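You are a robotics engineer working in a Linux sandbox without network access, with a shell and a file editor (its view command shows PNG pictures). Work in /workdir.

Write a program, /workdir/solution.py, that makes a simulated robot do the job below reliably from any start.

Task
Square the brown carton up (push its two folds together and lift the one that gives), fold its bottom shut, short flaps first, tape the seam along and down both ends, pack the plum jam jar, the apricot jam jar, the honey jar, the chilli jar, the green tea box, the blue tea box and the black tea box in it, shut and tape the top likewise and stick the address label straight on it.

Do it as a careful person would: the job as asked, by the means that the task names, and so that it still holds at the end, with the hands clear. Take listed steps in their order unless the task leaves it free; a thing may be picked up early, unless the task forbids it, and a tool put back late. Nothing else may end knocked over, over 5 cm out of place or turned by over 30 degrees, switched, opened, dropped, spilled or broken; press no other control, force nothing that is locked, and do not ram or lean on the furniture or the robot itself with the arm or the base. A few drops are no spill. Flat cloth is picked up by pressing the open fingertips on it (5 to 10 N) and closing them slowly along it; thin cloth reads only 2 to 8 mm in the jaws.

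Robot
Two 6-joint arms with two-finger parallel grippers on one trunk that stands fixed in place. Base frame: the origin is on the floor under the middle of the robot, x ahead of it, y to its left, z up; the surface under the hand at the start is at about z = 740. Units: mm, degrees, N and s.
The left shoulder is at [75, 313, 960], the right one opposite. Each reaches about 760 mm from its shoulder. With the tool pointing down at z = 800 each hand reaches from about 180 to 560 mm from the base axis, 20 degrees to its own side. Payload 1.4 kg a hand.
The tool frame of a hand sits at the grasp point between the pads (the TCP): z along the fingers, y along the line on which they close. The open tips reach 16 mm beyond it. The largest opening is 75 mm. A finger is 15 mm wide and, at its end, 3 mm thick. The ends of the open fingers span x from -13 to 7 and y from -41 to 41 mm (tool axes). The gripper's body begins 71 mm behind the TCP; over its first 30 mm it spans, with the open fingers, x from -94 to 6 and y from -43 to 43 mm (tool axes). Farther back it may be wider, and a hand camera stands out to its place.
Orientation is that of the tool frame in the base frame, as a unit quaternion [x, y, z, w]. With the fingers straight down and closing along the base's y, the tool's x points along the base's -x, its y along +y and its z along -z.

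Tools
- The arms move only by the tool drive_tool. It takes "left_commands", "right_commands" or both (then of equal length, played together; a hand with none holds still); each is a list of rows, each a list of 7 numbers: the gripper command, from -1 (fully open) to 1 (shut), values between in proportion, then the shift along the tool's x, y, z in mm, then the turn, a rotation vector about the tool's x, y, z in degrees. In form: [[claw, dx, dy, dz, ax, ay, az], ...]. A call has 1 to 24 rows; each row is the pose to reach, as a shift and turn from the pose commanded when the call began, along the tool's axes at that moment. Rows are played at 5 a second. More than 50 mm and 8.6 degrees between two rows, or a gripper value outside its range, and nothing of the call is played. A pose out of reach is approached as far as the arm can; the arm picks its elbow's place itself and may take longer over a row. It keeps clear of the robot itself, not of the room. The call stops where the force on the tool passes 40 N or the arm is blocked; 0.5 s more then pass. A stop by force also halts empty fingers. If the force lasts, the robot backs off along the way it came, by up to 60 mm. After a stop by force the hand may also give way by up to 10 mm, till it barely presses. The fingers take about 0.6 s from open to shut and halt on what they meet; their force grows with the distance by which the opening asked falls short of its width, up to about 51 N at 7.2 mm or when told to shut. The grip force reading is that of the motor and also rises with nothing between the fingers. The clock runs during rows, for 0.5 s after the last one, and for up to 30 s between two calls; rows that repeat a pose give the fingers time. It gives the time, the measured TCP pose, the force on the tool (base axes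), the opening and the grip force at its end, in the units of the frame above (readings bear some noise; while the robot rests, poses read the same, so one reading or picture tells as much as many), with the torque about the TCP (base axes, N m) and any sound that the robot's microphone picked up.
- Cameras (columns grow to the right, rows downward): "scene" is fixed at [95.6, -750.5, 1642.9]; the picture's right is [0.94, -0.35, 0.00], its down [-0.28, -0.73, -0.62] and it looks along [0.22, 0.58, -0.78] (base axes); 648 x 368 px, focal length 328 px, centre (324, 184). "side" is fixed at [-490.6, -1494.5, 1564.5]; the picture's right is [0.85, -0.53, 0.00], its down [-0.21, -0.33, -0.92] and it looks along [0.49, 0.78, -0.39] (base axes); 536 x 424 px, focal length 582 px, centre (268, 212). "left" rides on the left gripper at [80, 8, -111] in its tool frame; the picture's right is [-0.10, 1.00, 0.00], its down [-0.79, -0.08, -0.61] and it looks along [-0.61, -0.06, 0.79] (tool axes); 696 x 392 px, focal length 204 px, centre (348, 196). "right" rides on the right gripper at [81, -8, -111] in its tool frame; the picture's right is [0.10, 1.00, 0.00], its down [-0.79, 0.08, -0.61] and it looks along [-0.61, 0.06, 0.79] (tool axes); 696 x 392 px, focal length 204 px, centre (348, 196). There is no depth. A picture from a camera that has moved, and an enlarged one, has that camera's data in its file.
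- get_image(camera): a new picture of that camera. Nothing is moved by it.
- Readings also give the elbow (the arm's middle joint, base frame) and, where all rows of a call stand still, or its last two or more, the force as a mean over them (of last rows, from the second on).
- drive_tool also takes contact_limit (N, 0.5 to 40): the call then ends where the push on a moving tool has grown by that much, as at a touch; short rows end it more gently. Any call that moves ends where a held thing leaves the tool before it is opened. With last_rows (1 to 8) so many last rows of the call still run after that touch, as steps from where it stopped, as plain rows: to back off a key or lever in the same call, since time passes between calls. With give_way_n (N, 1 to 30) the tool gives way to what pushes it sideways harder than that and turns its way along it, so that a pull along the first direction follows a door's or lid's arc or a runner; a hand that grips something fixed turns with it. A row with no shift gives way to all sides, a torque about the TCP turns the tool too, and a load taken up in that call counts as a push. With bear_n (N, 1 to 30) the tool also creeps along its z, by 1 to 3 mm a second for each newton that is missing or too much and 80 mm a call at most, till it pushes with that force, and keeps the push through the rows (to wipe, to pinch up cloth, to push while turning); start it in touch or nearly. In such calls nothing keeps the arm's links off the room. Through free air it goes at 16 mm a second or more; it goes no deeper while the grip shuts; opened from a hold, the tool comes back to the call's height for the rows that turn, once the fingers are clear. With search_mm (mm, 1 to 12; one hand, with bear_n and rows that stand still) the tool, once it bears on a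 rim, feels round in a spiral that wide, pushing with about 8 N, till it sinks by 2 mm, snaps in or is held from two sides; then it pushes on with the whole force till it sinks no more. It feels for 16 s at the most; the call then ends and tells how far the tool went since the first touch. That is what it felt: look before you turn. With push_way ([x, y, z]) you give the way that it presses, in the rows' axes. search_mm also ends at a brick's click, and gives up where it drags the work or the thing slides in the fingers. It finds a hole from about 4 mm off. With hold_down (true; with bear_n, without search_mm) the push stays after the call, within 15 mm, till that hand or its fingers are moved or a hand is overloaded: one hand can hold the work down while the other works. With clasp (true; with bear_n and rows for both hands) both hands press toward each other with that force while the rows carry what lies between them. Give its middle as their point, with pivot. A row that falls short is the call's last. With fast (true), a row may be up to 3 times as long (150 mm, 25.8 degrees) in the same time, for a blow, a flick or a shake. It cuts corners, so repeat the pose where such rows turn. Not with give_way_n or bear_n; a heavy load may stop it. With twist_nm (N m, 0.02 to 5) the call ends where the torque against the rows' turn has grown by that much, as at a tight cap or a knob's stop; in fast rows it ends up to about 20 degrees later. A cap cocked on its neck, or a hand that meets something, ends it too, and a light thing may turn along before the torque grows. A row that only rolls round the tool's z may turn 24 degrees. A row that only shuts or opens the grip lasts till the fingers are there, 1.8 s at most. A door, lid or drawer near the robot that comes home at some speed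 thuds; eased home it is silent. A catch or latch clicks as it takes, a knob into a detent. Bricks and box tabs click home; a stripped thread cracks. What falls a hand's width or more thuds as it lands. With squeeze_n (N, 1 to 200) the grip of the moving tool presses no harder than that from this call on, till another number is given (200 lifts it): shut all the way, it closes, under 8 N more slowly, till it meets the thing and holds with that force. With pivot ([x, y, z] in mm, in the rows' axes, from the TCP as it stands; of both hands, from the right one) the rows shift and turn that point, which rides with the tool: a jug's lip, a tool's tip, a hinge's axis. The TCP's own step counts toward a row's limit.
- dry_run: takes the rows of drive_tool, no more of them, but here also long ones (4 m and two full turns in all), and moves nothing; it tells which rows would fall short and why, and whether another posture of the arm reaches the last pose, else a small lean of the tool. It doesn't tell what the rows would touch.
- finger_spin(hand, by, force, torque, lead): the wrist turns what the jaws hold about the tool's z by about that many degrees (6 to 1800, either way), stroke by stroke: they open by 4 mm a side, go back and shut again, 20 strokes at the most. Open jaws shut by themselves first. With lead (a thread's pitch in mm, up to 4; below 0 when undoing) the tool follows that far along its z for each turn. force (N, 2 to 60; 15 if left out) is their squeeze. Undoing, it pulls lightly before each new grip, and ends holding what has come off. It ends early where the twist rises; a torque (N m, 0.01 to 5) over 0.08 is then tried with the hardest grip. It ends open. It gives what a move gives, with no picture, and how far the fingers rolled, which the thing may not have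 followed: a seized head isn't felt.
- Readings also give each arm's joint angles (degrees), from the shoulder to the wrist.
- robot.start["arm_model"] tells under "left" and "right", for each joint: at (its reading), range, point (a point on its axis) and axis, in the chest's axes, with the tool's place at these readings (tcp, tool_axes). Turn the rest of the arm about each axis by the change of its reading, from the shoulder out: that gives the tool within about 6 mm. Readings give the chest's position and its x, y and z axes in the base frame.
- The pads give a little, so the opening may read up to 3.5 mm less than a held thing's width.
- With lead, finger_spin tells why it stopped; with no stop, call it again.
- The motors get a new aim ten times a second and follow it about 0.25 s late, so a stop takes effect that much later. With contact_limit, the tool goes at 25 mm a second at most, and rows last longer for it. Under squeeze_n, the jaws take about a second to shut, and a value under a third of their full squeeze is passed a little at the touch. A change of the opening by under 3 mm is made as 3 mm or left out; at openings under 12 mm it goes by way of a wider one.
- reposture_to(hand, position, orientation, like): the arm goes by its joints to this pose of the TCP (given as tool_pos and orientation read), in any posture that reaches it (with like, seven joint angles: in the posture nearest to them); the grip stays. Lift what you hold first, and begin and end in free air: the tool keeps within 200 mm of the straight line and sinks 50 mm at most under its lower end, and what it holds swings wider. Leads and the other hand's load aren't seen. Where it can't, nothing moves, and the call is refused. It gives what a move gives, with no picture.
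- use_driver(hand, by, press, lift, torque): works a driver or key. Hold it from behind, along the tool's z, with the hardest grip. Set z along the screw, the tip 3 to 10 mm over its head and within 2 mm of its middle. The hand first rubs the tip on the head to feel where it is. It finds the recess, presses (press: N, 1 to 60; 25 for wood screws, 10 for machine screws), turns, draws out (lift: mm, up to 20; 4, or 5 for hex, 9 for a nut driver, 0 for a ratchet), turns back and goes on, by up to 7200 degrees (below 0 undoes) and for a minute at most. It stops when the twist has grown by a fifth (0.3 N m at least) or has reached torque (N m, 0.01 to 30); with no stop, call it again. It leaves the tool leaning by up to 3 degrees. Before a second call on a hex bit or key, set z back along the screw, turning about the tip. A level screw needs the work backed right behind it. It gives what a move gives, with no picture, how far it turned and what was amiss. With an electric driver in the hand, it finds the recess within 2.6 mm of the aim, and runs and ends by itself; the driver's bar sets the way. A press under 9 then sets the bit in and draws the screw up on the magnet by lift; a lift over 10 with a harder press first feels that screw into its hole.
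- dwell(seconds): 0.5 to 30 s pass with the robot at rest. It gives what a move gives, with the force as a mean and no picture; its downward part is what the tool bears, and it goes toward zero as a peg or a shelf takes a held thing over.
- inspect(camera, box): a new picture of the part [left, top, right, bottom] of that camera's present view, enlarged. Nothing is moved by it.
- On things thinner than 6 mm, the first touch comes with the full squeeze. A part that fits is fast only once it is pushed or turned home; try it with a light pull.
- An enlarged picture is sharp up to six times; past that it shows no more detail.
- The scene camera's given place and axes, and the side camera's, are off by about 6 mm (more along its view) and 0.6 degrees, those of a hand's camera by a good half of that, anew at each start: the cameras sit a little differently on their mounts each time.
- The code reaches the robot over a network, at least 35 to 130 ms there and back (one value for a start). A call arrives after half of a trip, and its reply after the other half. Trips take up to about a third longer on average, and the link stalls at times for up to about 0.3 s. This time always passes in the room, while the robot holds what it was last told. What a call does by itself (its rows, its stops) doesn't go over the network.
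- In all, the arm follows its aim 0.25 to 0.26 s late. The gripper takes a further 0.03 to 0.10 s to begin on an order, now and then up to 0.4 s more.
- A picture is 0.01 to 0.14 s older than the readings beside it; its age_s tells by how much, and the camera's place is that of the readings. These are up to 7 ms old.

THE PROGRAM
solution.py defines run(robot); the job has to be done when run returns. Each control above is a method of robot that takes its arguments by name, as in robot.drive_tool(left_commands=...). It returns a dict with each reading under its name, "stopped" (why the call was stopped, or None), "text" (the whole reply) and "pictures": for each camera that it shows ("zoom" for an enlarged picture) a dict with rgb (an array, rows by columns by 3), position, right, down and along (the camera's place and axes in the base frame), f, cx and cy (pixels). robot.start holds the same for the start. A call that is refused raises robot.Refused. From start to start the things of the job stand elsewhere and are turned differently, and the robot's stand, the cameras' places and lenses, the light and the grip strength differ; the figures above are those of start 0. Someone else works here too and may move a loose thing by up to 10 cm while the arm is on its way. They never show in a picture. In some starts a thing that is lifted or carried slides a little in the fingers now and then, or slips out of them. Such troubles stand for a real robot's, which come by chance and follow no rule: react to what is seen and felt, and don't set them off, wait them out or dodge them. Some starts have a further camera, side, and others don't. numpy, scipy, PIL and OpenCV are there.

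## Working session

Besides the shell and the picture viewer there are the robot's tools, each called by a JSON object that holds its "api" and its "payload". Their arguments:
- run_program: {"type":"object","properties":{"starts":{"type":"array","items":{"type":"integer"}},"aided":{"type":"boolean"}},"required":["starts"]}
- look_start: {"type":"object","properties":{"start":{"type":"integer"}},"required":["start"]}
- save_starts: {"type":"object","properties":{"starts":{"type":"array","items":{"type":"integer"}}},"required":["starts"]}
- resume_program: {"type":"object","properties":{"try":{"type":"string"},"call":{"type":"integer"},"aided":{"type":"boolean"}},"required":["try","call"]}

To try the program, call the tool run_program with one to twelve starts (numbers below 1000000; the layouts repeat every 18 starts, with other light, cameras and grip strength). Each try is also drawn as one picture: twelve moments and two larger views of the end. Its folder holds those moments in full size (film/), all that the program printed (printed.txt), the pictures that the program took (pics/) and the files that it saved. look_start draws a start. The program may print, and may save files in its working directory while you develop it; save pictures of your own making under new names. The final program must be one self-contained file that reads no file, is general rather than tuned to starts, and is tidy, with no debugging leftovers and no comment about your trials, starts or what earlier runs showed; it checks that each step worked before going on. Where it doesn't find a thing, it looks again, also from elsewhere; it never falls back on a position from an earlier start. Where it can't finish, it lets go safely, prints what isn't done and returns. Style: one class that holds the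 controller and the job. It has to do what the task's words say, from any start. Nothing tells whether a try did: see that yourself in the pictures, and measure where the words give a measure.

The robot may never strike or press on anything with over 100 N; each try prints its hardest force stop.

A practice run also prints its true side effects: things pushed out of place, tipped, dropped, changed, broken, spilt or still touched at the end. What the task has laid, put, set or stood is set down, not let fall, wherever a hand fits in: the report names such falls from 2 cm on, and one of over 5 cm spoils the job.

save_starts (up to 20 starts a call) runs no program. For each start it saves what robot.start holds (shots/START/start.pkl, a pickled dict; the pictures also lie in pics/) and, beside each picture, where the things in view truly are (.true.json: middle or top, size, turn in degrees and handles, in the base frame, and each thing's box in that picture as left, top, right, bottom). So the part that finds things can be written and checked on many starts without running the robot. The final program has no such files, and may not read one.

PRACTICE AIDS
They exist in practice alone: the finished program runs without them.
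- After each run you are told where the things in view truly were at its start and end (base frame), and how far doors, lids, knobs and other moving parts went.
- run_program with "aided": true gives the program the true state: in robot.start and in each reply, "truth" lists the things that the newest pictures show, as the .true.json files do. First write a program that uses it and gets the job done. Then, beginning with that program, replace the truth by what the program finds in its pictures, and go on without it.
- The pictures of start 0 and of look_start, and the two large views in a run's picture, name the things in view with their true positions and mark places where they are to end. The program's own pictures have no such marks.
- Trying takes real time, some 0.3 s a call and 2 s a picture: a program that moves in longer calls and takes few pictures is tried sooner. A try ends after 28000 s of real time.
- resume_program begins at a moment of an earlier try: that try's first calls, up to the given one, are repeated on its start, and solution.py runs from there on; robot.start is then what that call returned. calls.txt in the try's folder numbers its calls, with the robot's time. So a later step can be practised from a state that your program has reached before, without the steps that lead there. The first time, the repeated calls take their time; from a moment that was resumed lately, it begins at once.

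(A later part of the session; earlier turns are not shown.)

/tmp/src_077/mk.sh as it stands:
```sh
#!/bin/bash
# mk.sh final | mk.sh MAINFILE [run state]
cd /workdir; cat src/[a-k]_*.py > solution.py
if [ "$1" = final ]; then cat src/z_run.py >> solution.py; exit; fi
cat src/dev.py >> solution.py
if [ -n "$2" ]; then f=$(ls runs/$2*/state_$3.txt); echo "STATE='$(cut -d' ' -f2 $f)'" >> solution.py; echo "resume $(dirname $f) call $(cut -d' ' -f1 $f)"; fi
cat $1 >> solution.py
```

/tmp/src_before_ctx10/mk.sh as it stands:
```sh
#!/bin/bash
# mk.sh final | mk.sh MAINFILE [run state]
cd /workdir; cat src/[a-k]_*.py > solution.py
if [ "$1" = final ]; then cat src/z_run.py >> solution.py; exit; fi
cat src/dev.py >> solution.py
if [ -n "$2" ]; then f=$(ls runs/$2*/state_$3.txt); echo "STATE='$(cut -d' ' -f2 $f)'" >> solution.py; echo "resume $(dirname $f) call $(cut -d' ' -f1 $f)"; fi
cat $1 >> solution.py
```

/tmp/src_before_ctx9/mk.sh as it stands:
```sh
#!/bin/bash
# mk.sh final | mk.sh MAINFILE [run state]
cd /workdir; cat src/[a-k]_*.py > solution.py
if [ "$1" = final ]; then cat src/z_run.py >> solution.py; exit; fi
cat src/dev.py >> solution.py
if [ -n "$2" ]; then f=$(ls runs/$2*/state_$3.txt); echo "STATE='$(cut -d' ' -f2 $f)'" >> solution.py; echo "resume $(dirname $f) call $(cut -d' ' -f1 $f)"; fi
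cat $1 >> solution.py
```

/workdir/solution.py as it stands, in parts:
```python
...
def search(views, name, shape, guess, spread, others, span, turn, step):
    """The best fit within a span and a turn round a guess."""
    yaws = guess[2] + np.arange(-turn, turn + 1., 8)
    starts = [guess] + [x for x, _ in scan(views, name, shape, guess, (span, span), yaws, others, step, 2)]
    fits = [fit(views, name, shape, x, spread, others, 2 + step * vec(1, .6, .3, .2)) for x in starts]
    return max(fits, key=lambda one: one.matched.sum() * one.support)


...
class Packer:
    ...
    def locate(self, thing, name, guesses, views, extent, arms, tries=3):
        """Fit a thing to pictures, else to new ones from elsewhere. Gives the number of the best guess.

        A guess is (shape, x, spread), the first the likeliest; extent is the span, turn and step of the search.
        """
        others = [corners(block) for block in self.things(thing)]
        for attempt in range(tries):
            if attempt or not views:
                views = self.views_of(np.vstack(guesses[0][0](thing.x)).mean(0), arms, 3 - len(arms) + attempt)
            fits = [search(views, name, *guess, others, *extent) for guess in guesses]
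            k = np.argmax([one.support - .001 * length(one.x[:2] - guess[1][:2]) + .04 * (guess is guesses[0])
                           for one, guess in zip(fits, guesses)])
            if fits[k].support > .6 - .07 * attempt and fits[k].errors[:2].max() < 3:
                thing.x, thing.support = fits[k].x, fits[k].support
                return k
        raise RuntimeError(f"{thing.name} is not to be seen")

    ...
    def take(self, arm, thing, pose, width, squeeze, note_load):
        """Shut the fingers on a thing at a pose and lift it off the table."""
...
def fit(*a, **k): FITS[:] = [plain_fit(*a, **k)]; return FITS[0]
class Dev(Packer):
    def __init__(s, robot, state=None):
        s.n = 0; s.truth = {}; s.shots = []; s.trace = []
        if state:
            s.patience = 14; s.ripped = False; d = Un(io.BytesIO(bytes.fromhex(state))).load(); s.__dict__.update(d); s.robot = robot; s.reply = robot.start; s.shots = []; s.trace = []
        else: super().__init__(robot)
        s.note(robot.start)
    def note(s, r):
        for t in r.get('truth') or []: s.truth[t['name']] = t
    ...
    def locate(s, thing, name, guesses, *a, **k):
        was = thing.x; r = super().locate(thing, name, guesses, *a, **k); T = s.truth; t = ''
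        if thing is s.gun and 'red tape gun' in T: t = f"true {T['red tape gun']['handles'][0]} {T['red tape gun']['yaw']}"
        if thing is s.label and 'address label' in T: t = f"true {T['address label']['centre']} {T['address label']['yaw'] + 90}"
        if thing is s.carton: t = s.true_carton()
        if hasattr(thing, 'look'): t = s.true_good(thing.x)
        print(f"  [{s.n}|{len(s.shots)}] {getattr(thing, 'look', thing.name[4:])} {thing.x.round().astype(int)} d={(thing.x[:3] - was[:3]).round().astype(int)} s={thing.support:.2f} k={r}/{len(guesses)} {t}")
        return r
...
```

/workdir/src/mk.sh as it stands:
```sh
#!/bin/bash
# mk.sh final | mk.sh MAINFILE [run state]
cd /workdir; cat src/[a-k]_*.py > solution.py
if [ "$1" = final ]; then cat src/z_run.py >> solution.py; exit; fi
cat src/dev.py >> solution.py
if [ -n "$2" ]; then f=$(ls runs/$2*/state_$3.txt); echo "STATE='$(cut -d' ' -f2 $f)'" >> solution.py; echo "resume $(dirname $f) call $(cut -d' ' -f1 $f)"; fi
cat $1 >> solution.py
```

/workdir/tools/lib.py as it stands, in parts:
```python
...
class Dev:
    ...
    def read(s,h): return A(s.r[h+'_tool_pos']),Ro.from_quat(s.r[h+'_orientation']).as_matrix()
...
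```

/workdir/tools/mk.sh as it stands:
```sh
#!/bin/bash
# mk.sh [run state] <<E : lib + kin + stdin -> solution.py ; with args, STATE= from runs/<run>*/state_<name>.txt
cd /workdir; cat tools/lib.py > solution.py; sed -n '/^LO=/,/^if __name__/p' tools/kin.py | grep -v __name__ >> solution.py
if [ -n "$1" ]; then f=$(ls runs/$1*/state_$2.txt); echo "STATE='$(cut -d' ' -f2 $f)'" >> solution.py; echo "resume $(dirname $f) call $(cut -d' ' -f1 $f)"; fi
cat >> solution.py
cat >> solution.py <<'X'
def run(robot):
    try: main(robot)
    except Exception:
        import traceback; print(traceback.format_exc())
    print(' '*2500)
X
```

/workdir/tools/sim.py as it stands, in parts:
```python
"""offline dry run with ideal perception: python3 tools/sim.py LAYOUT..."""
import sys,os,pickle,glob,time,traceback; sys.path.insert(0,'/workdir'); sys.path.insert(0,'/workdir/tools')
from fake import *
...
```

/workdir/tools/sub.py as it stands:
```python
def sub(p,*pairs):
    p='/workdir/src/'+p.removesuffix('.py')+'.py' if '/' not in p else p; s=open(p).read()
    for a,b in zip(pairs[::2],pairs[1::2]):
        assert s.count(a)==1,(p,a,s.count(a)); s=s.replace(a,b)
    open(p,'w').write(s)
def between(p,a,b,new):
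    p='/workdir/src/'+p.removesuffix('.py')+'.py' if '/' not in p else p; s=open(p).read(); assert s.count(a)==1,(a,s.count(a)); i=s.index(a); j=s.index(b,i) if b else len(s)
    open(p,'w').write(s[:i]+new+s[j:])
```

```bash
cd /workdir; cut -c1-170 runs/078_start76/printed.txt | head; python tools/tr.py 078_start76 1 12 "left wall" "back wall" | cut -c1-190; cat src/b_image.py src/d_views.py; sed -n 76,130p src/b_shapes.py; cat src/z_run.py
```

```text
  [199|2] carton [440 -71   5   1  -2  -2  -2   2] d=[ -5 -36  -2] s=0.85 k=0/1 true [434. -66. 828.] yaw 4 wall 94 bb0 fb1 lb0 rb-1 bt-1 ft0 lt1 rt0
  [214|4] carton [420 -55  12  -3   0   1  -2   2] d=[5 0 2] s=0.93 k=0/2 true [412. -56. 876.] yaw 11 wall 87 bb0 fb1 lb0 rb-1 bt-1 ft0 lt1 rt0
== standing it bottom up: n=214 t=488 shots=4
                                                                                                                                                                          
# ---------------------------------------------------------------- pictures

def camera_axes(picture):
    return frame(vec(*picture["along"]), vec(*picture["right"]))


def project(view, points):
    local = (points - view.p) @ view.R
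    return view.middle + view.f * local[..., :2] / np.maximum(local[..., 2:], 5)


def sample(image, pixels, outside=0.0):
    """An image's values at an array of (column, row) places."""
    flat = np.clip(pixels.reshape(-1, 2) - .5, -9, 9999).astype(np.float32)
    grid = np.resize(flat, (len(flat) // 1000 + 1, 1000, 2)) if len(flat) else np.zeros((1, 1, 2), np.float32)
    values = cv2.remap(image, grid, None, cv2.INTER_LINEAR, borderValue=(outside,) * 3)
    return values.reshape(-1, *image.shape[2:])[:len(flat)].reshape(pixels.shape[:-1] + image.shape[2:])


def cover(view, parts, grow):
    """The pixels behind convex parts, each given by its corners."""
    mask = np.zeros(view.rgb.shape[:2], np.uint8)
    for part in parts:
        if ((part - view.p) @ view.R[:, 2]).max() > 5:
            cv2.fillConvexPoly(mask, cv2.convexHull(project(view, part).astype(np.int32)), 1)
    return cv2.dilate(mask, np.ones((2 * grow + 1,) * 2, np.uint8)).astype(np.float32)


def hiding(view, others, parts=None):
    """The pixels that the robot hides, and those other things that are not behind the given parts."""
    far = np.inf if parts is None else length(np.vstack(parts).mean(0) - view.p) + 20
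    return np.maximum(view.hidden, cover(view, [part for part in others if length(part.mean(0) - view.p) < far], 2))


# How much a pixel looks like each thing, from its colour as a share of the table's.
LOOKS = {
    "board": lambda r, g, b: (np.minimum(r - b, 2.5 * (g - b)) - 2 * np.maximum(r - 2.5 * b, 0)) / .28,
    "gold": lambda r, g, b: (np.minimum(r, g) - 1.2 * b) / .16,
    "red": lambda r, g, b: (r - 2 * g + b) / .35,
    "green": lambda r, g, b: (g - np.maximum(r, b)) / .1,
    "blue": lambda r, g, b: (b - np.maximum(r, g)) / .1,
    "black": lambda r, g, b: (.6 - g - np.minimum(3 * (abs(r - g) + abs(b - g)), .4)) / .25,
    "dull": lambda r, g, b: (.7 - b) / .3,
    "white": lambda r, g, b: (np.minimum(r, b) - .25) / .45,
    "tape": lambda r, g, b: (r - 2.2 * b) / (r + .1) / .45,
}


def look(view, name):
    return LOOKS[name](*np.moveaxis(view.colour, -1, 0))


def silhouette(view, parts, spacing=5):
    """Points on the outline of convex parts, as weights of their corners, and outward normals in the picture."""
    pixels = project(view, np.vstack(parts))
    weights, normals, hulls, first = [], [], [], 0
    for part in parts:
        a = first + cv2.convexHull(pixels[first:first + len(part)].astype(np.float32), returnPoints=False)[:, 0]
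        b, first = np.roll(a, -1), first + len(part)
        side = pixels[b] - pixels[a]
        outward = unit(side[:, ::-1] * (1, -1))
        hulls.append((outward, (outward * pixels[a]).sum(1)))
        ends = np.r_[0, np.cumsum(np.minimum(length(side), 500))]
        along = np.arange(spacing / 2, ends[-1], spacing)
        k = np.searchsorted(ends, along) - 1
        t = (along - ends[k]) / np.diff(ends)[k]
        mix = np.zeros((len(k), len(pixels)))
        mix[np.arange(len(k)), a[k]], mix[np.arange(len(k)), b[k]] = 1 - t, t
        weights.append(mix)
        normals.append(outward[k])
    weights, normals = np.vstack(weights), np.vstack(normals)
    points = weights @ np.vstack(parts)
    beside = project(view, points) + 2 * normals
    free = (points - view.p) @ view.R[:, 2] > 40
    for outward, offset in hulls:
        free &= (beside @ outward.T - offset).max(1) > 0
    return weights[free], normals[free]


def edges(view, image, hidden, parts, reach):
    """Where the picture shows the outline: weights, normals and pixels, and how many points were in view."""
    weights, normals = silhouette(view, parts)
    steps = np.arange(-reach - 2, reach + 2.1, .5)
    lines = project(view, weights @ np.vstack(parts))[:, None] + normals[:, None] * steps[:, None]
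    values, blind = sample(image, lines), sample(hidden, lines, 1.0) > 0
    drop = (values[:, :-6] - values[:, 6:]) * ~(blind[:, :-6] | blind[:, 6:])
    before, peak, after = drop[:, :-2], drop[:, 1:-1], drop[:, 2:]
    offsets = steps[4:-4] + .25 * (after - before) / np.maximum(2 * peak - before - after, 1e-6)
    merit = peak * (peak >= np.maximum(before, after)) * np.exp(-.5 * (steps[4:-4] / reach) ** 2)
    best, centre = (np.arange(len(merit)), merit.argmax(1)), len(steps) // 2
    seen = ~blind[:, centre - 3:centre + 4].any(1)
    found = seen & (merit[best] > .09)
    pixels = lines[:, centre] + normals * offsets[best][:, None]
    return weights[found], normals[found], pixels[found], seen.sum()


def fit(views, name, shape, guess, spread, others=(), reaches=(12, 7, 4, 3)):
    """Bring the outline of shape(x), a list of convex parts, onto the edges in the pictures.

    Gives x, its standard errors, and for each view the outline points that match and that are in view.
    """
    layers = [(view, look(view, name), hiding(view, others, shape(guess))) for view in views]
    x, spread = guess, vec(*spread)

    def misses(trial):
        points = np.vstack(shape(trial))
        return np.concatenate([((project(view, weights @ points) - pixels) * normals).sum(1)
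                               for view, (weights, normals, pixels, _) in zip(views, found)])

    for reach in reaches:
        found = [edges(*layer, shape(x), reach) for layer in layers]
        miss = misses(x)
        slopes = np.stack([misses(x + step) - miss for step in np.diag(spread / 1000)], 1) * 1000
        change = np.zeros(len(x))
        for scale in reach / vec(1, 2, 3, 4, 4, 4):
            trust = 1 / (1 + ((miss + slopes @ change) / scale) ** 2) / scale ** 2 / 4
            information = slopes.T * trust @ slopes + np.eye(len(x))
            change = -np.linalg.solve(information, slopes.T @ (trust * miss) + (x - guess) / spread)
        x = x + change * spread
    close = np.split(abs(misses(x)) < reaches[-1] / 1.5, np.cumsum([len(each[0]) for each in found])[:-1])
    matched, seen = vec(*map(np.sum, close)), vec(*[each[3] for each in found])
    return SimpleNamespace(x=x, errors=spread * np.sqrt(np.diag(np.linalg.inv(information))), matched=matched,
                           seen=seen, support=matched.sum() / (seen.sum() + 5))


def scan(views, name, shape, guess, span, yaws, others=(), step=8, count=1):
    """The best (x, score) for shape(x) within a span round a guess, at places well apart."""
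    shifts = vec(*product(*(np.arange(-side, side + 1, step) for side in span), (0,)))
    scores = np.zeros((len(yaws), len(shifts)))
    for view in views:
        hidden = hiding(view, others, shape(guess))
        image = cv2.GaussianBlur(np.clip(look(view, name), 0, 1), (0, 0), 1.5)
        for row, yaw in zip(scores, yaws):
            parts = shape(vec(*guess[:2], yaw, *guess[3:]))
            weights, normals = silhouette(view, parts, 2)
            few = np.linspace(0, len(weights), min(len(weights), 32), endpoint=False).astype(int)
            points, across = weights[few] @ np.vstack(parts), normals[few] @ view.R[:, :2].T * step * 1.2
            inner, outer = (project(view, shifts[:, None] + points + sign * across) for sign in (-1, 1))
            seen = (sample(hidden, inner, 1.0) + sample(hidden, outer, 1.0)) == 0
            row += ((sample(image, inner) - sample(image, outer)) * seen).sum(1) / 32 / len(views)
    best, places = scores.max(0), []
    for _ in range(count):
        k = best.argmax()
        places.append((vec(*(guess[:2] + shifts[k, :2]), yaws[scores[:, k].argmax()], *guess[3:]), best[k]))
        best[length(shifts - shifts[k]) < 3 * step] = -1
    return places


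def search(views, name, shape, guess, spread, others, span, turn, step):
    """The best fit within a span and a turn round a guess."""
    yaws = guess[2] + np.arange(-turn, turn + 1., 8)
    starts = [guess] + [x for x, _ in scan(views, name, shape, guess, (span, span), yaws, others, step, 2)]
    fits = [fit(views, name, shape, x, spread, others, 2 + step * vec(1, .6, .3, .2)) for x in starts]
    return max(fits, key=lambda one: one.matched.sum() * one.support)


GRID = np.stack(np.meshgrid(np.arange(100., 860, 5), np.arange(-740., 740, 5), TABLE, indexing="ij"), -1)[:, :, 0]


def carve(views, name, height, others=(), points=GRID):
    """For points raised by some height, how well all pictures agree that they have a look."""
    total, weight = 0.0, .15
    for view in views:
        pixels = project(view, points + Z * height)
        seen = sample(hiding(view, others), pixels, 1.0) == 0
        seen = seen * np.minimum(350 / length(points - view.p), 1) ** 2
        total, weight = total + seen * np.clip(sample(look(view, name), pixels), 0, 1), weight + seen
    return total / weight


def peaks(chart, count):
    chart, places = cv2.GaussianBlur(chart, (0, 0), 2), []
    while len(places) < count and chart.max() > .2:
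        places.append(GRID.reshape(-1, 3)[chart.argmax()])
        chart[length(GRID - places[-1]) < 42] = 0
    return places


    # ------------------------------------------------------------ taking pictures

    def viewpoints(self, arm, target, distance, count=1, rises=(50, 90), turns=(0, 360), squint=0, spread=False):
        """Poses from which the hand camera shows a target clear of the fingers, up to the squint aside.

        A single one lies near the arm's present posture; several lie far from each other, in
        the eye's place or, with spread, in the joints.
        """
        n = 1500
        rise = self.random.uniform(*rises, n)
        gaze = -level(self.random.uniform(*turns, n)) * cos(rise)[:, None] - Z * sin(rise)[:, None]
        eye = target - gaze * distance * self.random.uniform(.9, 1.1, (n, 1))
        aside = self.random.uniform(-squint, squint, (n, 1))
        sight = frame(vec(-sin(17), 0, cos(17)) * cos(aside) + Y * sin(aside), X)
        R = frame(gaze, level(self.random.uniform(0, 360, n))) @ sight.transpose(0, 2, 1)
        p = eye - R @ arm.camera.p
        q = self.exact(arm, p, R)
        keep = np.flatnonzero(slack(q) > 8)
        keep = keep[self.clearances(arm, q[keep], SHUT, self.obstacles()).min(1) > 35] if len(keep) else keep
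        if not len(keep):
            raise RuntimeError(f"the {arm.name} hand finds no place to look from")
        here = self.solve(arm, arm.aim)
        chosen = [keep[length(q[keep] - here).argmin()]]
        place = q * (1, 1, 1, 1.5, 1.5, .8) if spread else eye
        while len(chosen) < count:
            chosen.append(keep[length(place[keep, None] - place[chosen]).min(1).argmax()])
        tour = chosen[:1]
        for _ in chosen[1:]:
            tour.append(min(set(chosen) - set(tour), key=lambda k: abs(q[k] - q[tour[-1]]).max(), default=tour[0]))
        return [Pose(p[k], R[k]) for k in tour]

    def aim_camera(self, view):
        """Set a view's place and axes from its joint readings and the arm's calibration."""
        arm = view.arm
        p, R = self.true_pose(arm, view.q)[:2]
        view.p = p + R @ (arm.camera.p + arm.errors[9:12])
        view.R = R @ Rotation.from_rotvec(arm.errors[12:], degrees=True).as_matrix() @ arm.camera.R
        return view

    def photo(self, arm):
        """A picture of a hand camera, with its place, its colours and what the robot hides in it."""
        picture = self.call("get_image", camera=arm.name)["pictures"][arm.name]
        R = camera_axes(picture) @ arm.camera.R.T
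        q = inverse(arm.side, picture["position"] - R @ arm.camera.p, R) + PLAY * arm.way
        view = SimpleNamespace(arm=arm, q=q, rgb=picture["rgb"], f=picture["f"],
                               middle=vec(picture["cx"], picture["cy"]))
        view.robot = [(each, self.joints(each), self.width(each)) for each in self.arms]
        return self.develop(self.aim_camera(view))

    def develop(self, view):
        parts = []
        for arm, q, width in view.robot:
            own = arm is view.arm
            groups = self.outline(arm, (view.q if own else q + SAG * gravity(q))[None], width)
            for balls in groups[:4 if own else 5] + groups[-5:]:
                reach = balls[0, :, None, 3:] * .9 + (0 if own else 10)
                parts.append((balls[0, :, None, :3] + reach * CUBE @ view.R.T).reshape(-1, 3))
        view.hidden = cover(view, parts, 6)
        rgb = cv2.GaussianBlur(view.rgb.astype(np.float32), (0, 0), .7)
        table = project(view, vec(*product(range(330, 600, 10), range(-580, 480, 10), (TABLE,))))
        colours = sample(rgb, table[sample(view.hidden, table, 1.0) == 0])
        colours = colours[colours.max(1) < 250]
        if len(colours) > 300:
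            colours = colours[colours[:, 2] >= np.percentile(colours[:, 2], 70)]
            view.arm.casts.append(np.median(colours / (colours[:, 2:] + 1), axis=0))
        colour = rgb / np.median(view.arm.casts or [np.ones(3)], axis=0)
        view.colour = (colour / (np.percentile(colour[..., 2], 92) + 1)).astype(np.float32)
        return view

    def photos(self, arm, target, distance, count=1, **options):
        views = []
        for pose in self.viewpoints(arm, target, distance, count, **options):
            self.move(arm, pose._replace(grip=SHUT), hold=2)
            views.append(self.photo(arm))
        return views



def gun_shape(x):
    return place([part + Z * GUN_HEIGHT for part in GUN_RED], x)


def gun_balls(places):
    """The gun's outline at each of N places."""
    middles = places[:, None] * (1, 1, 0) + GUN_BALLS[:, :3] @ rot(Z, places[:, 2]).transpose(0, 2, 1)
    return np.dstack([middles + Z * (TABLE + GUN_HEIGHT), np.broadcast_to(GUN_BALLS[:, 3], middles.shape[:2])])


def gun_blocks(x):
    return [block_at(x, (0, 0, 29), (65, 11, 13)), block_at(x, (126, 28, 29), (50, 50, 25)),
            block_at(x, (205, -20, 29), (38, 26, 27))]


# The label's free end points along its own -x.
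LABEL, FEEDER_HEIGHT = vec(*product((-57, 57), (-38, 38), (0,))), 75.0


def label_shape(x):
    return place([LABEL + Z * FEEDER_HEIGHT], x)


# How many goods there are of each look, and their sizes as they stand and as they may lie.
GOODS = {"gold": 4, "green": 1, "blue": 1, "black": 1}
JAR = (vec(46, 46, 62), vec(62, 46, 46))
JAR_FOOT = vec(*product((-27, -20), (-12, 0, 12), (23,)))
TEA = (vec(52, 40, 68), vec(68, 52, 40), vec(68, 40, 52))


def standing(size):
    return size[2] > size[0]


def good_block(good):
    return block_at(good.x, Z * good.size[2] / 2, good.size / 2 * ((.92, .92, 1) if good.look == "gold" else 1))


def good_shape(good):
    """The shape function of a tea box, or of a jar's lid."""
    if good.look != "gold":
        part = (CUBE + Z) * good.size / 2
    else:
        part = cylinder(22, 53, 62) if standing(good.size) else cylinder(22, 22, 31) @ rot(Y, 90).T + Z * 23
    return lambda x: place([part + Z * good.floor], x)




def run(robot):
    Packer(robot).run()
```

```bash
cd /workdir
cat > /tmp/e3.py <<'EOF'
import sys; sys.path.insert(0,'/workdir/tools')
from sub import *
sub('e_sight','thing.x, thing.support = fits[k].x, fits[k].support','thing.x = fits[k].x')
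sub('dev','s={thing.support:.2f}','s={SEARCHES[r].support:.2f}','was = thing.x; r = super()','was = thing.x; SEARCHES.clear(); r = super()',
"        if thing is s.gun and 'red tape gun' in T:","        SEARCHES[:] = SEARCHES[-len(guesses):]\n        if thing is s.gun and 'red tape gun' in T:",
'class Dev(Packer):','SEARCHES = []; plain_search = search\ndef search(*a, **k): SEARCHES.append(plain_search(*a, **k)); return SEARCHES[-1]\nclass Dev(Packer):')
EOF
python /tmp/e3.py; src/mk.sh final; python -m pyflakes solution.py 2>&1 | head; python - <<'EOF'
import ast,re,collections
s=open('/workdir/solution.py').read(); t=ast.parse(s)
words=collections.Counter(re.findall(r'[A-Za-z_]\w*',s))
for n in ast.walk(t):
    if isinstance(n,(ast.FunctionDef,ast.ClassDef)) and words[n.name]<2: print('unused def',n.name)
    if isinstance(n,ast.FunctionDef):
        st={x.id for x in ast.walk(n) if isinstance(x,ast.Name) and isinstance(x.ctx,ast.Store)}|{a.arg for a in n.args.args}
        ld={x.id for x in ast.walk(n) if isinstance(x,ast.Name) and isinstance(x.ctx,ast.Load)}
        u=st-ld-{'_','self'}
        if u: print(n.name,'unused',u)
for n in t.body:
    if isinstance(n,ast.Assign):
        for x in ast.walk(n.targets[0]):
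            if isinstance(x,ast.Name) and words[x.id]<2: print('unused const',x.id)
L=s.split('\n'); print(len(L),len(s)); 
for i,l in enumerate(L):
    if len(l)>120: print(i+1,len(l),l.strip()[:70])
print([i for i in range(len(L)-3) if L[i]==L[i+1]==L[i+2]==''], [i for i in range(len(L)-3) if L[i]==L[i+1]=='' and L[i+2].startswith(' ')])
EOF
```

```text
python3.13: No module named pyflakes
scan unused {'row'}
unused def __init__
2118 107154
669 123 yaws = [yaw + skew for yaw in range(0, 360, 10 if size is JAR[0] else 
670 121 angles = product(range(0, 70, 10), yaws, (0,)) if standing(size) else 
820 125 orientation=list(self.reply[arm.name + "_orientation"]), like=list(sel
965 122 way = [self.true_pose(arm, q)._replace(grip=wide if 2 * k > len(path) 
1273 121 poses += [placed(clasping(arm.side, half, 45), self.spot("turning") - 
1322 123 return np.minimum(self.room(self.left, poses, self.surroundings() + se
1328 129 room = np.minimum(self.grip_room(good, poses), self.room(self.left, li
1454 122 post = self.viewpoints(self.right, vec(*self.carton.x[:2], TABLE + 90)
1508 124 self.expect((carton_at(shifted(site, 0, 84 - slide)), LYING), (carton_
1547 121 stages = [(start + (goal - start) * t, high * sin(90 * t) + low * cos(
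1624 124 self.tumble(grip(-33 * way), 100, spot - (16 + 24 * way, 0, 0), 84, 87
1659 121 return [[flap(angle, min(max(angle, 0) / 10, push), off) for angle in 
1676 126 pressing = [wedge(100 if push > 6 else 91)._replace(force=vec(0, 1.2, 
1677 129 self.work([keeping(92, 1)] + [moved(keeping(85, 0, 8), vec(0, y, z)) f
1696 130 stages = [stage for stage in ((8, 6), (20, 7), (33, 7), (45, 7), (60, 
1773 121 self.work([sweeping(NEAR, *stage) for stage in ((62, 9), (75, 10), (88
1792 127 free = np.min([gap(balls, block).min(1) for block in self.surroundings
1841 122 room = min(self.gun_room([self.gun.x], TAPING_GRIP)[0], self.apart(bal
1961 126 room = self.room(arm, [placed(on_label(-39, 2, pitch), was, FEEDER_HEI
1970 121 self.work(right=[moved(pinch, vec(x, 0, z), grip=SHUT) for x, z in ((-
1991 121 views = self.photos(self.left, shape(np.zeros(6))[0].mean(0), 240, 2, 
[] []
```

```bash
cd /workdir && ls && cat src/mk.sh && wc -l src/*.py solution.py && awk 'length>120 {print FILENAME": "FNR": "$0}' src/[a-k]_*.py src/z_run.py
```

```text
pics
runs
shots
solution.py
src
start0
tools
view
#!/bin/bash
# mk.sh final | mk.sh MAINFILE [run state]
cd /workdir; cat src/[a-k]_*.py > solution.py
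if [ "$1" = final ]; then cat src/z_run.py >> solution.py; exit; fi
cat src/dev.py >> solution.py
if [ -n "$2" ]; then f=$(ls runs/$2*/state_$3.txt); echo "STATE='$(cut -d' ' -f2 $f)'" >> solution.py; echo "resume $(dirname $f) call $(cut -d' ' -f1 $f)"; fi
cat $1 >> solution.py
   206 src/a_geometry.py
   178 src/b_image.py
   124 src/b_shapes.py
   180 src/b_work.py
   306 src/c_motion.py
    76 src/d_views.py
   101 src/dev.py
   169 src/e_sight.py
   222 src/f_goods.py
   317 src/g_carton.py
   165 src/h_tape.py
    87 src/i_label.py
    83 src/j_job.py
     4 src/z_run.py
  2117 solution.py
  4335 total
src/b_work.py: 161:     yaws = [yaw + skew for yaw in range(0, 360, 10 if size is JAR[0] else 90 if standing(size) else 180) for skew in skews]
src/b_work.py: 162:     angles = product(range(0, 70, 10), yaws, (0,)) if standing(size) else product(range(-45, 61, 15), yaws, (-20, 0, 20))
src/c_motion.py: 132:                   orientation=list(self.reply[arm.name + "_orientation"]), like=list(self.reply[arm.name + "_joint angles"]))
src/c_motion.py: 277:         way = [self.true_pose(arm, q)._replace(grip=wide if 2 * k > len(path) else None) for k, q in enumerate(path[:-1])]
src/f_goods.py: 34:             poses += [placed(clasping(arm.side, half, 45), self.spot("turning") - (20, 0, 0), 100) for half in (87, 115)]
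src/f_goods.py: 83:         return np.minimum(self.room(self.left, poses, self.surroundings() + self.things(good), 69), .45 * (elbow - LOW[2]))
src/f_goods.py: 89:         room = np.minimum(self.grip_room(good, poses), self.room(self.left, lifted, self.surroundings() + self.things(good), 69))
src/f_goods.py: 215:         post = self.viewpoints(self.right, vec(*self.carton.x[:2], TABLE + 90), 420, rises=(30, 50), turns=(-130, -70))[0]
src/g_carton.py: 47:         self.expect((carton_at(shifted(site, 0, 84 - slide)), LYING), (carton_at(shifted(site, 0, 35 - slide), -35), LYING))
src/g_carton.py: 86:         stages = [(start + (goal - start) * t, high * sin(90 * t) + low * cos(90 * t) + lift, first + (last - first) * t)
src/g_carton.py: 163:             self.tumble(grip(-33 * way), 100, spot - (16 + 24 * way, 0, 0), 84, 87, (45, 90)[::way], 20, (at(-16), UPRIGHT),
src/g_carton.py: 198:             return [[flap(angle, min(max(angle, 0) / 10, push), off) for angle in angles] for flap in (left_flap, right)]
src/g_carton.py: 215:         pressing = [wedge(100 if push > 6 else 91)._replace(force=vec(0, 1.2, -force)) for force in np.linspace(5.5, push, 3)]
src/g_carton.py: 216:         self.work([keeping(92, 1)] + [moved(keeping(85, 0, 8), vec(0, y, z)) for y, z in ((12, 0), (65, 55))], pressing, step=15)
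src/g_carton.py: 235:         stages = [stage for stage in ((8, 6), (20, 7), (33, 7), (45, 7), (60, 7), (75, 8), (86, 9), (90, 18)) if stage[0] > first]
src/g_carton.py: 312:         self.work([sweeping(NEAR, *stage) for stage in ((62, 9), (75, 10), (88, 11)) if stage[0] > near], step=8, hold=1)
src/h_tape.py: 14:         free = np.min([gap(balls, block).min(1) for block in self.surroundings() + self.things(self.gun) + self.reserved()], 0)
src/h_tape.py: 63:             room = min(self.gun_room([self.gun.x], TAPING_GRIP)[0], self.apart(balls, self.swept(self.right)[None]).min(),
src/i_label.py: 18:         room = self.room(arm, [placed(on_label(-39, 2, pitch), was, FEEDER_HEIGHT) for pitch in pitches], self.surroundings())
src/i_label.py: 27:         self.work(right=[moved(pinch, vec(x, 0, z), grip=SHUT) for x, z in ((-8, 15), (-15, 40), (-20, 90), (-20, 130))],
src/i_label.py: 48:         views = self.photos(self.left, shape(np.zeros(6))[0].mean(0), 240, 2, rises=(40, 70), turns=(end - 40, end + 40))
```

```bash
cd /workdir && awk 'length>120 {print FILENAME": "FNR": "$0; getline; print "      +1: "$0}' src/[a-k]_*.py src/z_run.py; cat tools/sub.py
```

```text
src/b_work.py: 161:     yaws = [yaw + skew for yaw in range(0, 360, 10 if size is JAR[0] else 90 if standing(size) else 180) for skew in skews]
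      +1:     angles = product(range(0, 70, 10), yaws, (0,)) if standing(size) else product(range(-45, 61, 15), yaws, (-20, 0, 20))
src/c_motion.py: 132:                   orientation=list(self.reply[arm.name + "_orientation"]), like=list(self.reply[arm.name + "_joint angles"]))
      +1: 
src/c_motion.py: 277:         way = [self.true_pose(arm, q)._replace(grip=wide if 2 * k > len(path) else None) for k, q in enumerate(path[:-1])]
      +1:         self.drive(arm, way + [pose], step=step, turn=8, hold=hold, settle=settle)
src/f_goods.py: 34:             poses += [placed(clasping(arm.side, half, 45), self.spot("turning") - (20, 0, 0), 100) for half in (87, 115)]
      +1:         return poses
src/f_goods.py: 83:         return np.minimum(self.room(self.left, poses, self.surroundings() + self.things(good), 69), .45 * (elbow - LOW[2]))
      +1: 
src/f_goods.py: 89:         room = np.minimum(self.grip_room(good, poses), self.room(self.left, lifted, self.surroundings() + self.things(good), 69))
      +1:         return sorted(zip(room, grips), key=lambda entry: -entry[0])
src/f_goods.py: 215:         post = self.viewpoints(self.right, vec(*self.carton.x[:2], TABLE + 90), 420, rises=(30, 50), turns=(-130, -70))[0]
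      +1:         self.stay(self.right, post)
src/g_carton.py: 47:         self.expect((carton_at(shifted(site, 0, 84 - slide)), LYING), (carton_at(shifted(site, 0, 35 - slide), -35), LYING))
      +1:         self.go([placed(brace(207, 29, 0, 35, -15), (start + goal) / 2), placed(brace(207, 26, 0, 60, -15), goal)],
src/g_carton.py: 86:         stages = [(start + (goal - start) * t, high * sin(90 * t) + low * cos(90 * t) + lift, first + (last - first) * t)
      +1:                   for t in np.linspace(0, 1, 9)]
src/g_carton.py: 163:             self.tumble(grip(-33 * way), 100, spot - (16 + 24 * way, 0, 0), 84, 87, (45, 90)[::way], 20, (at(-16), UPRIGHT),
      +1:                         (at(9 * way - 16, 90 * way), ON_END), (at(-57 * way - 16, -90 * way), ON_END))
src/g_carton.py: 198:             return [[flap(angle, min(max(angle, 0) / 10, push), off) for angle in angles] for flap in (left_flap, right)]
      +1: 
src/g_carton.py: 215:         pressing = [wedge(100 if push > 6 else 91)._replace(force=vec(0, 1.2, -force)) for force in np.linspace(5.5, push, 3)]
      +1:         self.work([keeping(92, 1)] + [moved(keeping(85, 0, 8), vec(0, y, z)) for y, z in ((12, 0), (65, 55))], pressing, step=15)
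src/g_carton.py: 235:         stages = [stage for stage in ((8, 6), (20, 7), (33, 7), (45, 7), (60, 7), (75, 8), (86, 9), (90, 18)) if stage[0] > first]
      +1:         self.work([sweeping(FAR, *stage) for stage in [(first, 0)] + stages], step=8, hold=1)
src/g_carton.py: 312:         self.work([sweeping(NEAR, *stage) for stage in ((62, 9), (75, 10), (88, 11)) if stage[0] > near], step=8, hold=1)
      +1:         self.work(right=holding(88, 0, 30), settle=1)
src/h_tape.py: 14:         free = np.min([gap(balls, block).min(1) for block in self.surroundings() + self.things(self.gun) + self.reserved()], 0)
      +1:         keep = self.on_table(balls[:, 4:], 15).all(1) & (free > 12)
src/h_tape.py: 63:             room = min(self.gun_room([self.gun.x], TAPING_GRIP)[0], self.apart(balls, self.swept(self.right)[None]).min(),
      +1:                        *[gap(balls, block).min() for block in self.reserved()])
src/i_label.py: 18:         room = self.room(arm, [placed(on_label(-39, 2, pitch), was, FEEDER_HEIGHT) for pitch in pitches], self.surroundings())
      +1:         pinch = on_label(-39, 2, pitches[np.minimum(room, 12).argmax()], 49)
src/i_label.py: 27:         self.work(right=[moved(pinch, vec(x, 0, z), grip=SHUT) for x, z in ((-8, 15), (-15, 40), (-20, 90), (-20, 130))],
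      +1:                   step=10, hold=1)
src/i_label.py: 48:         views = self.photos(self.left, shape(np.zeros(6))[0].mean(0), 240, 2, rises=(40, 70), turns=(end - 40, end + 40))
      +1:         best = fit(views, "white", shape, np.zeros(6), (8, 8, 8, 8, 2, 5), reaches=(25, 16, 10, 6, 4))
def sub(p,*pairs):
    p='/workdir/src/'+p.removesuffix('.py')+'.py' if '/' not in p else p; s=open(p).read()
    for a,b in zip(pairs[::2],pairs[1::2]):
        assert s.count(a)==1,(p,a,s.count(a)); s=s.replace(a,b)
    open(p,'w').write(s)
def between(p,a,b,new):
    p='/workdir/src/'+p.removesuffix('.py')+'.py' if '/' not in p else p; s=open(p).read(); assert s.count(a)==1,(a,s.count(a)); i=s.index(a); j=s.index(b,i) if b else len(s)
    open(p,'w').write(s[:i]+new+s[j:])
```

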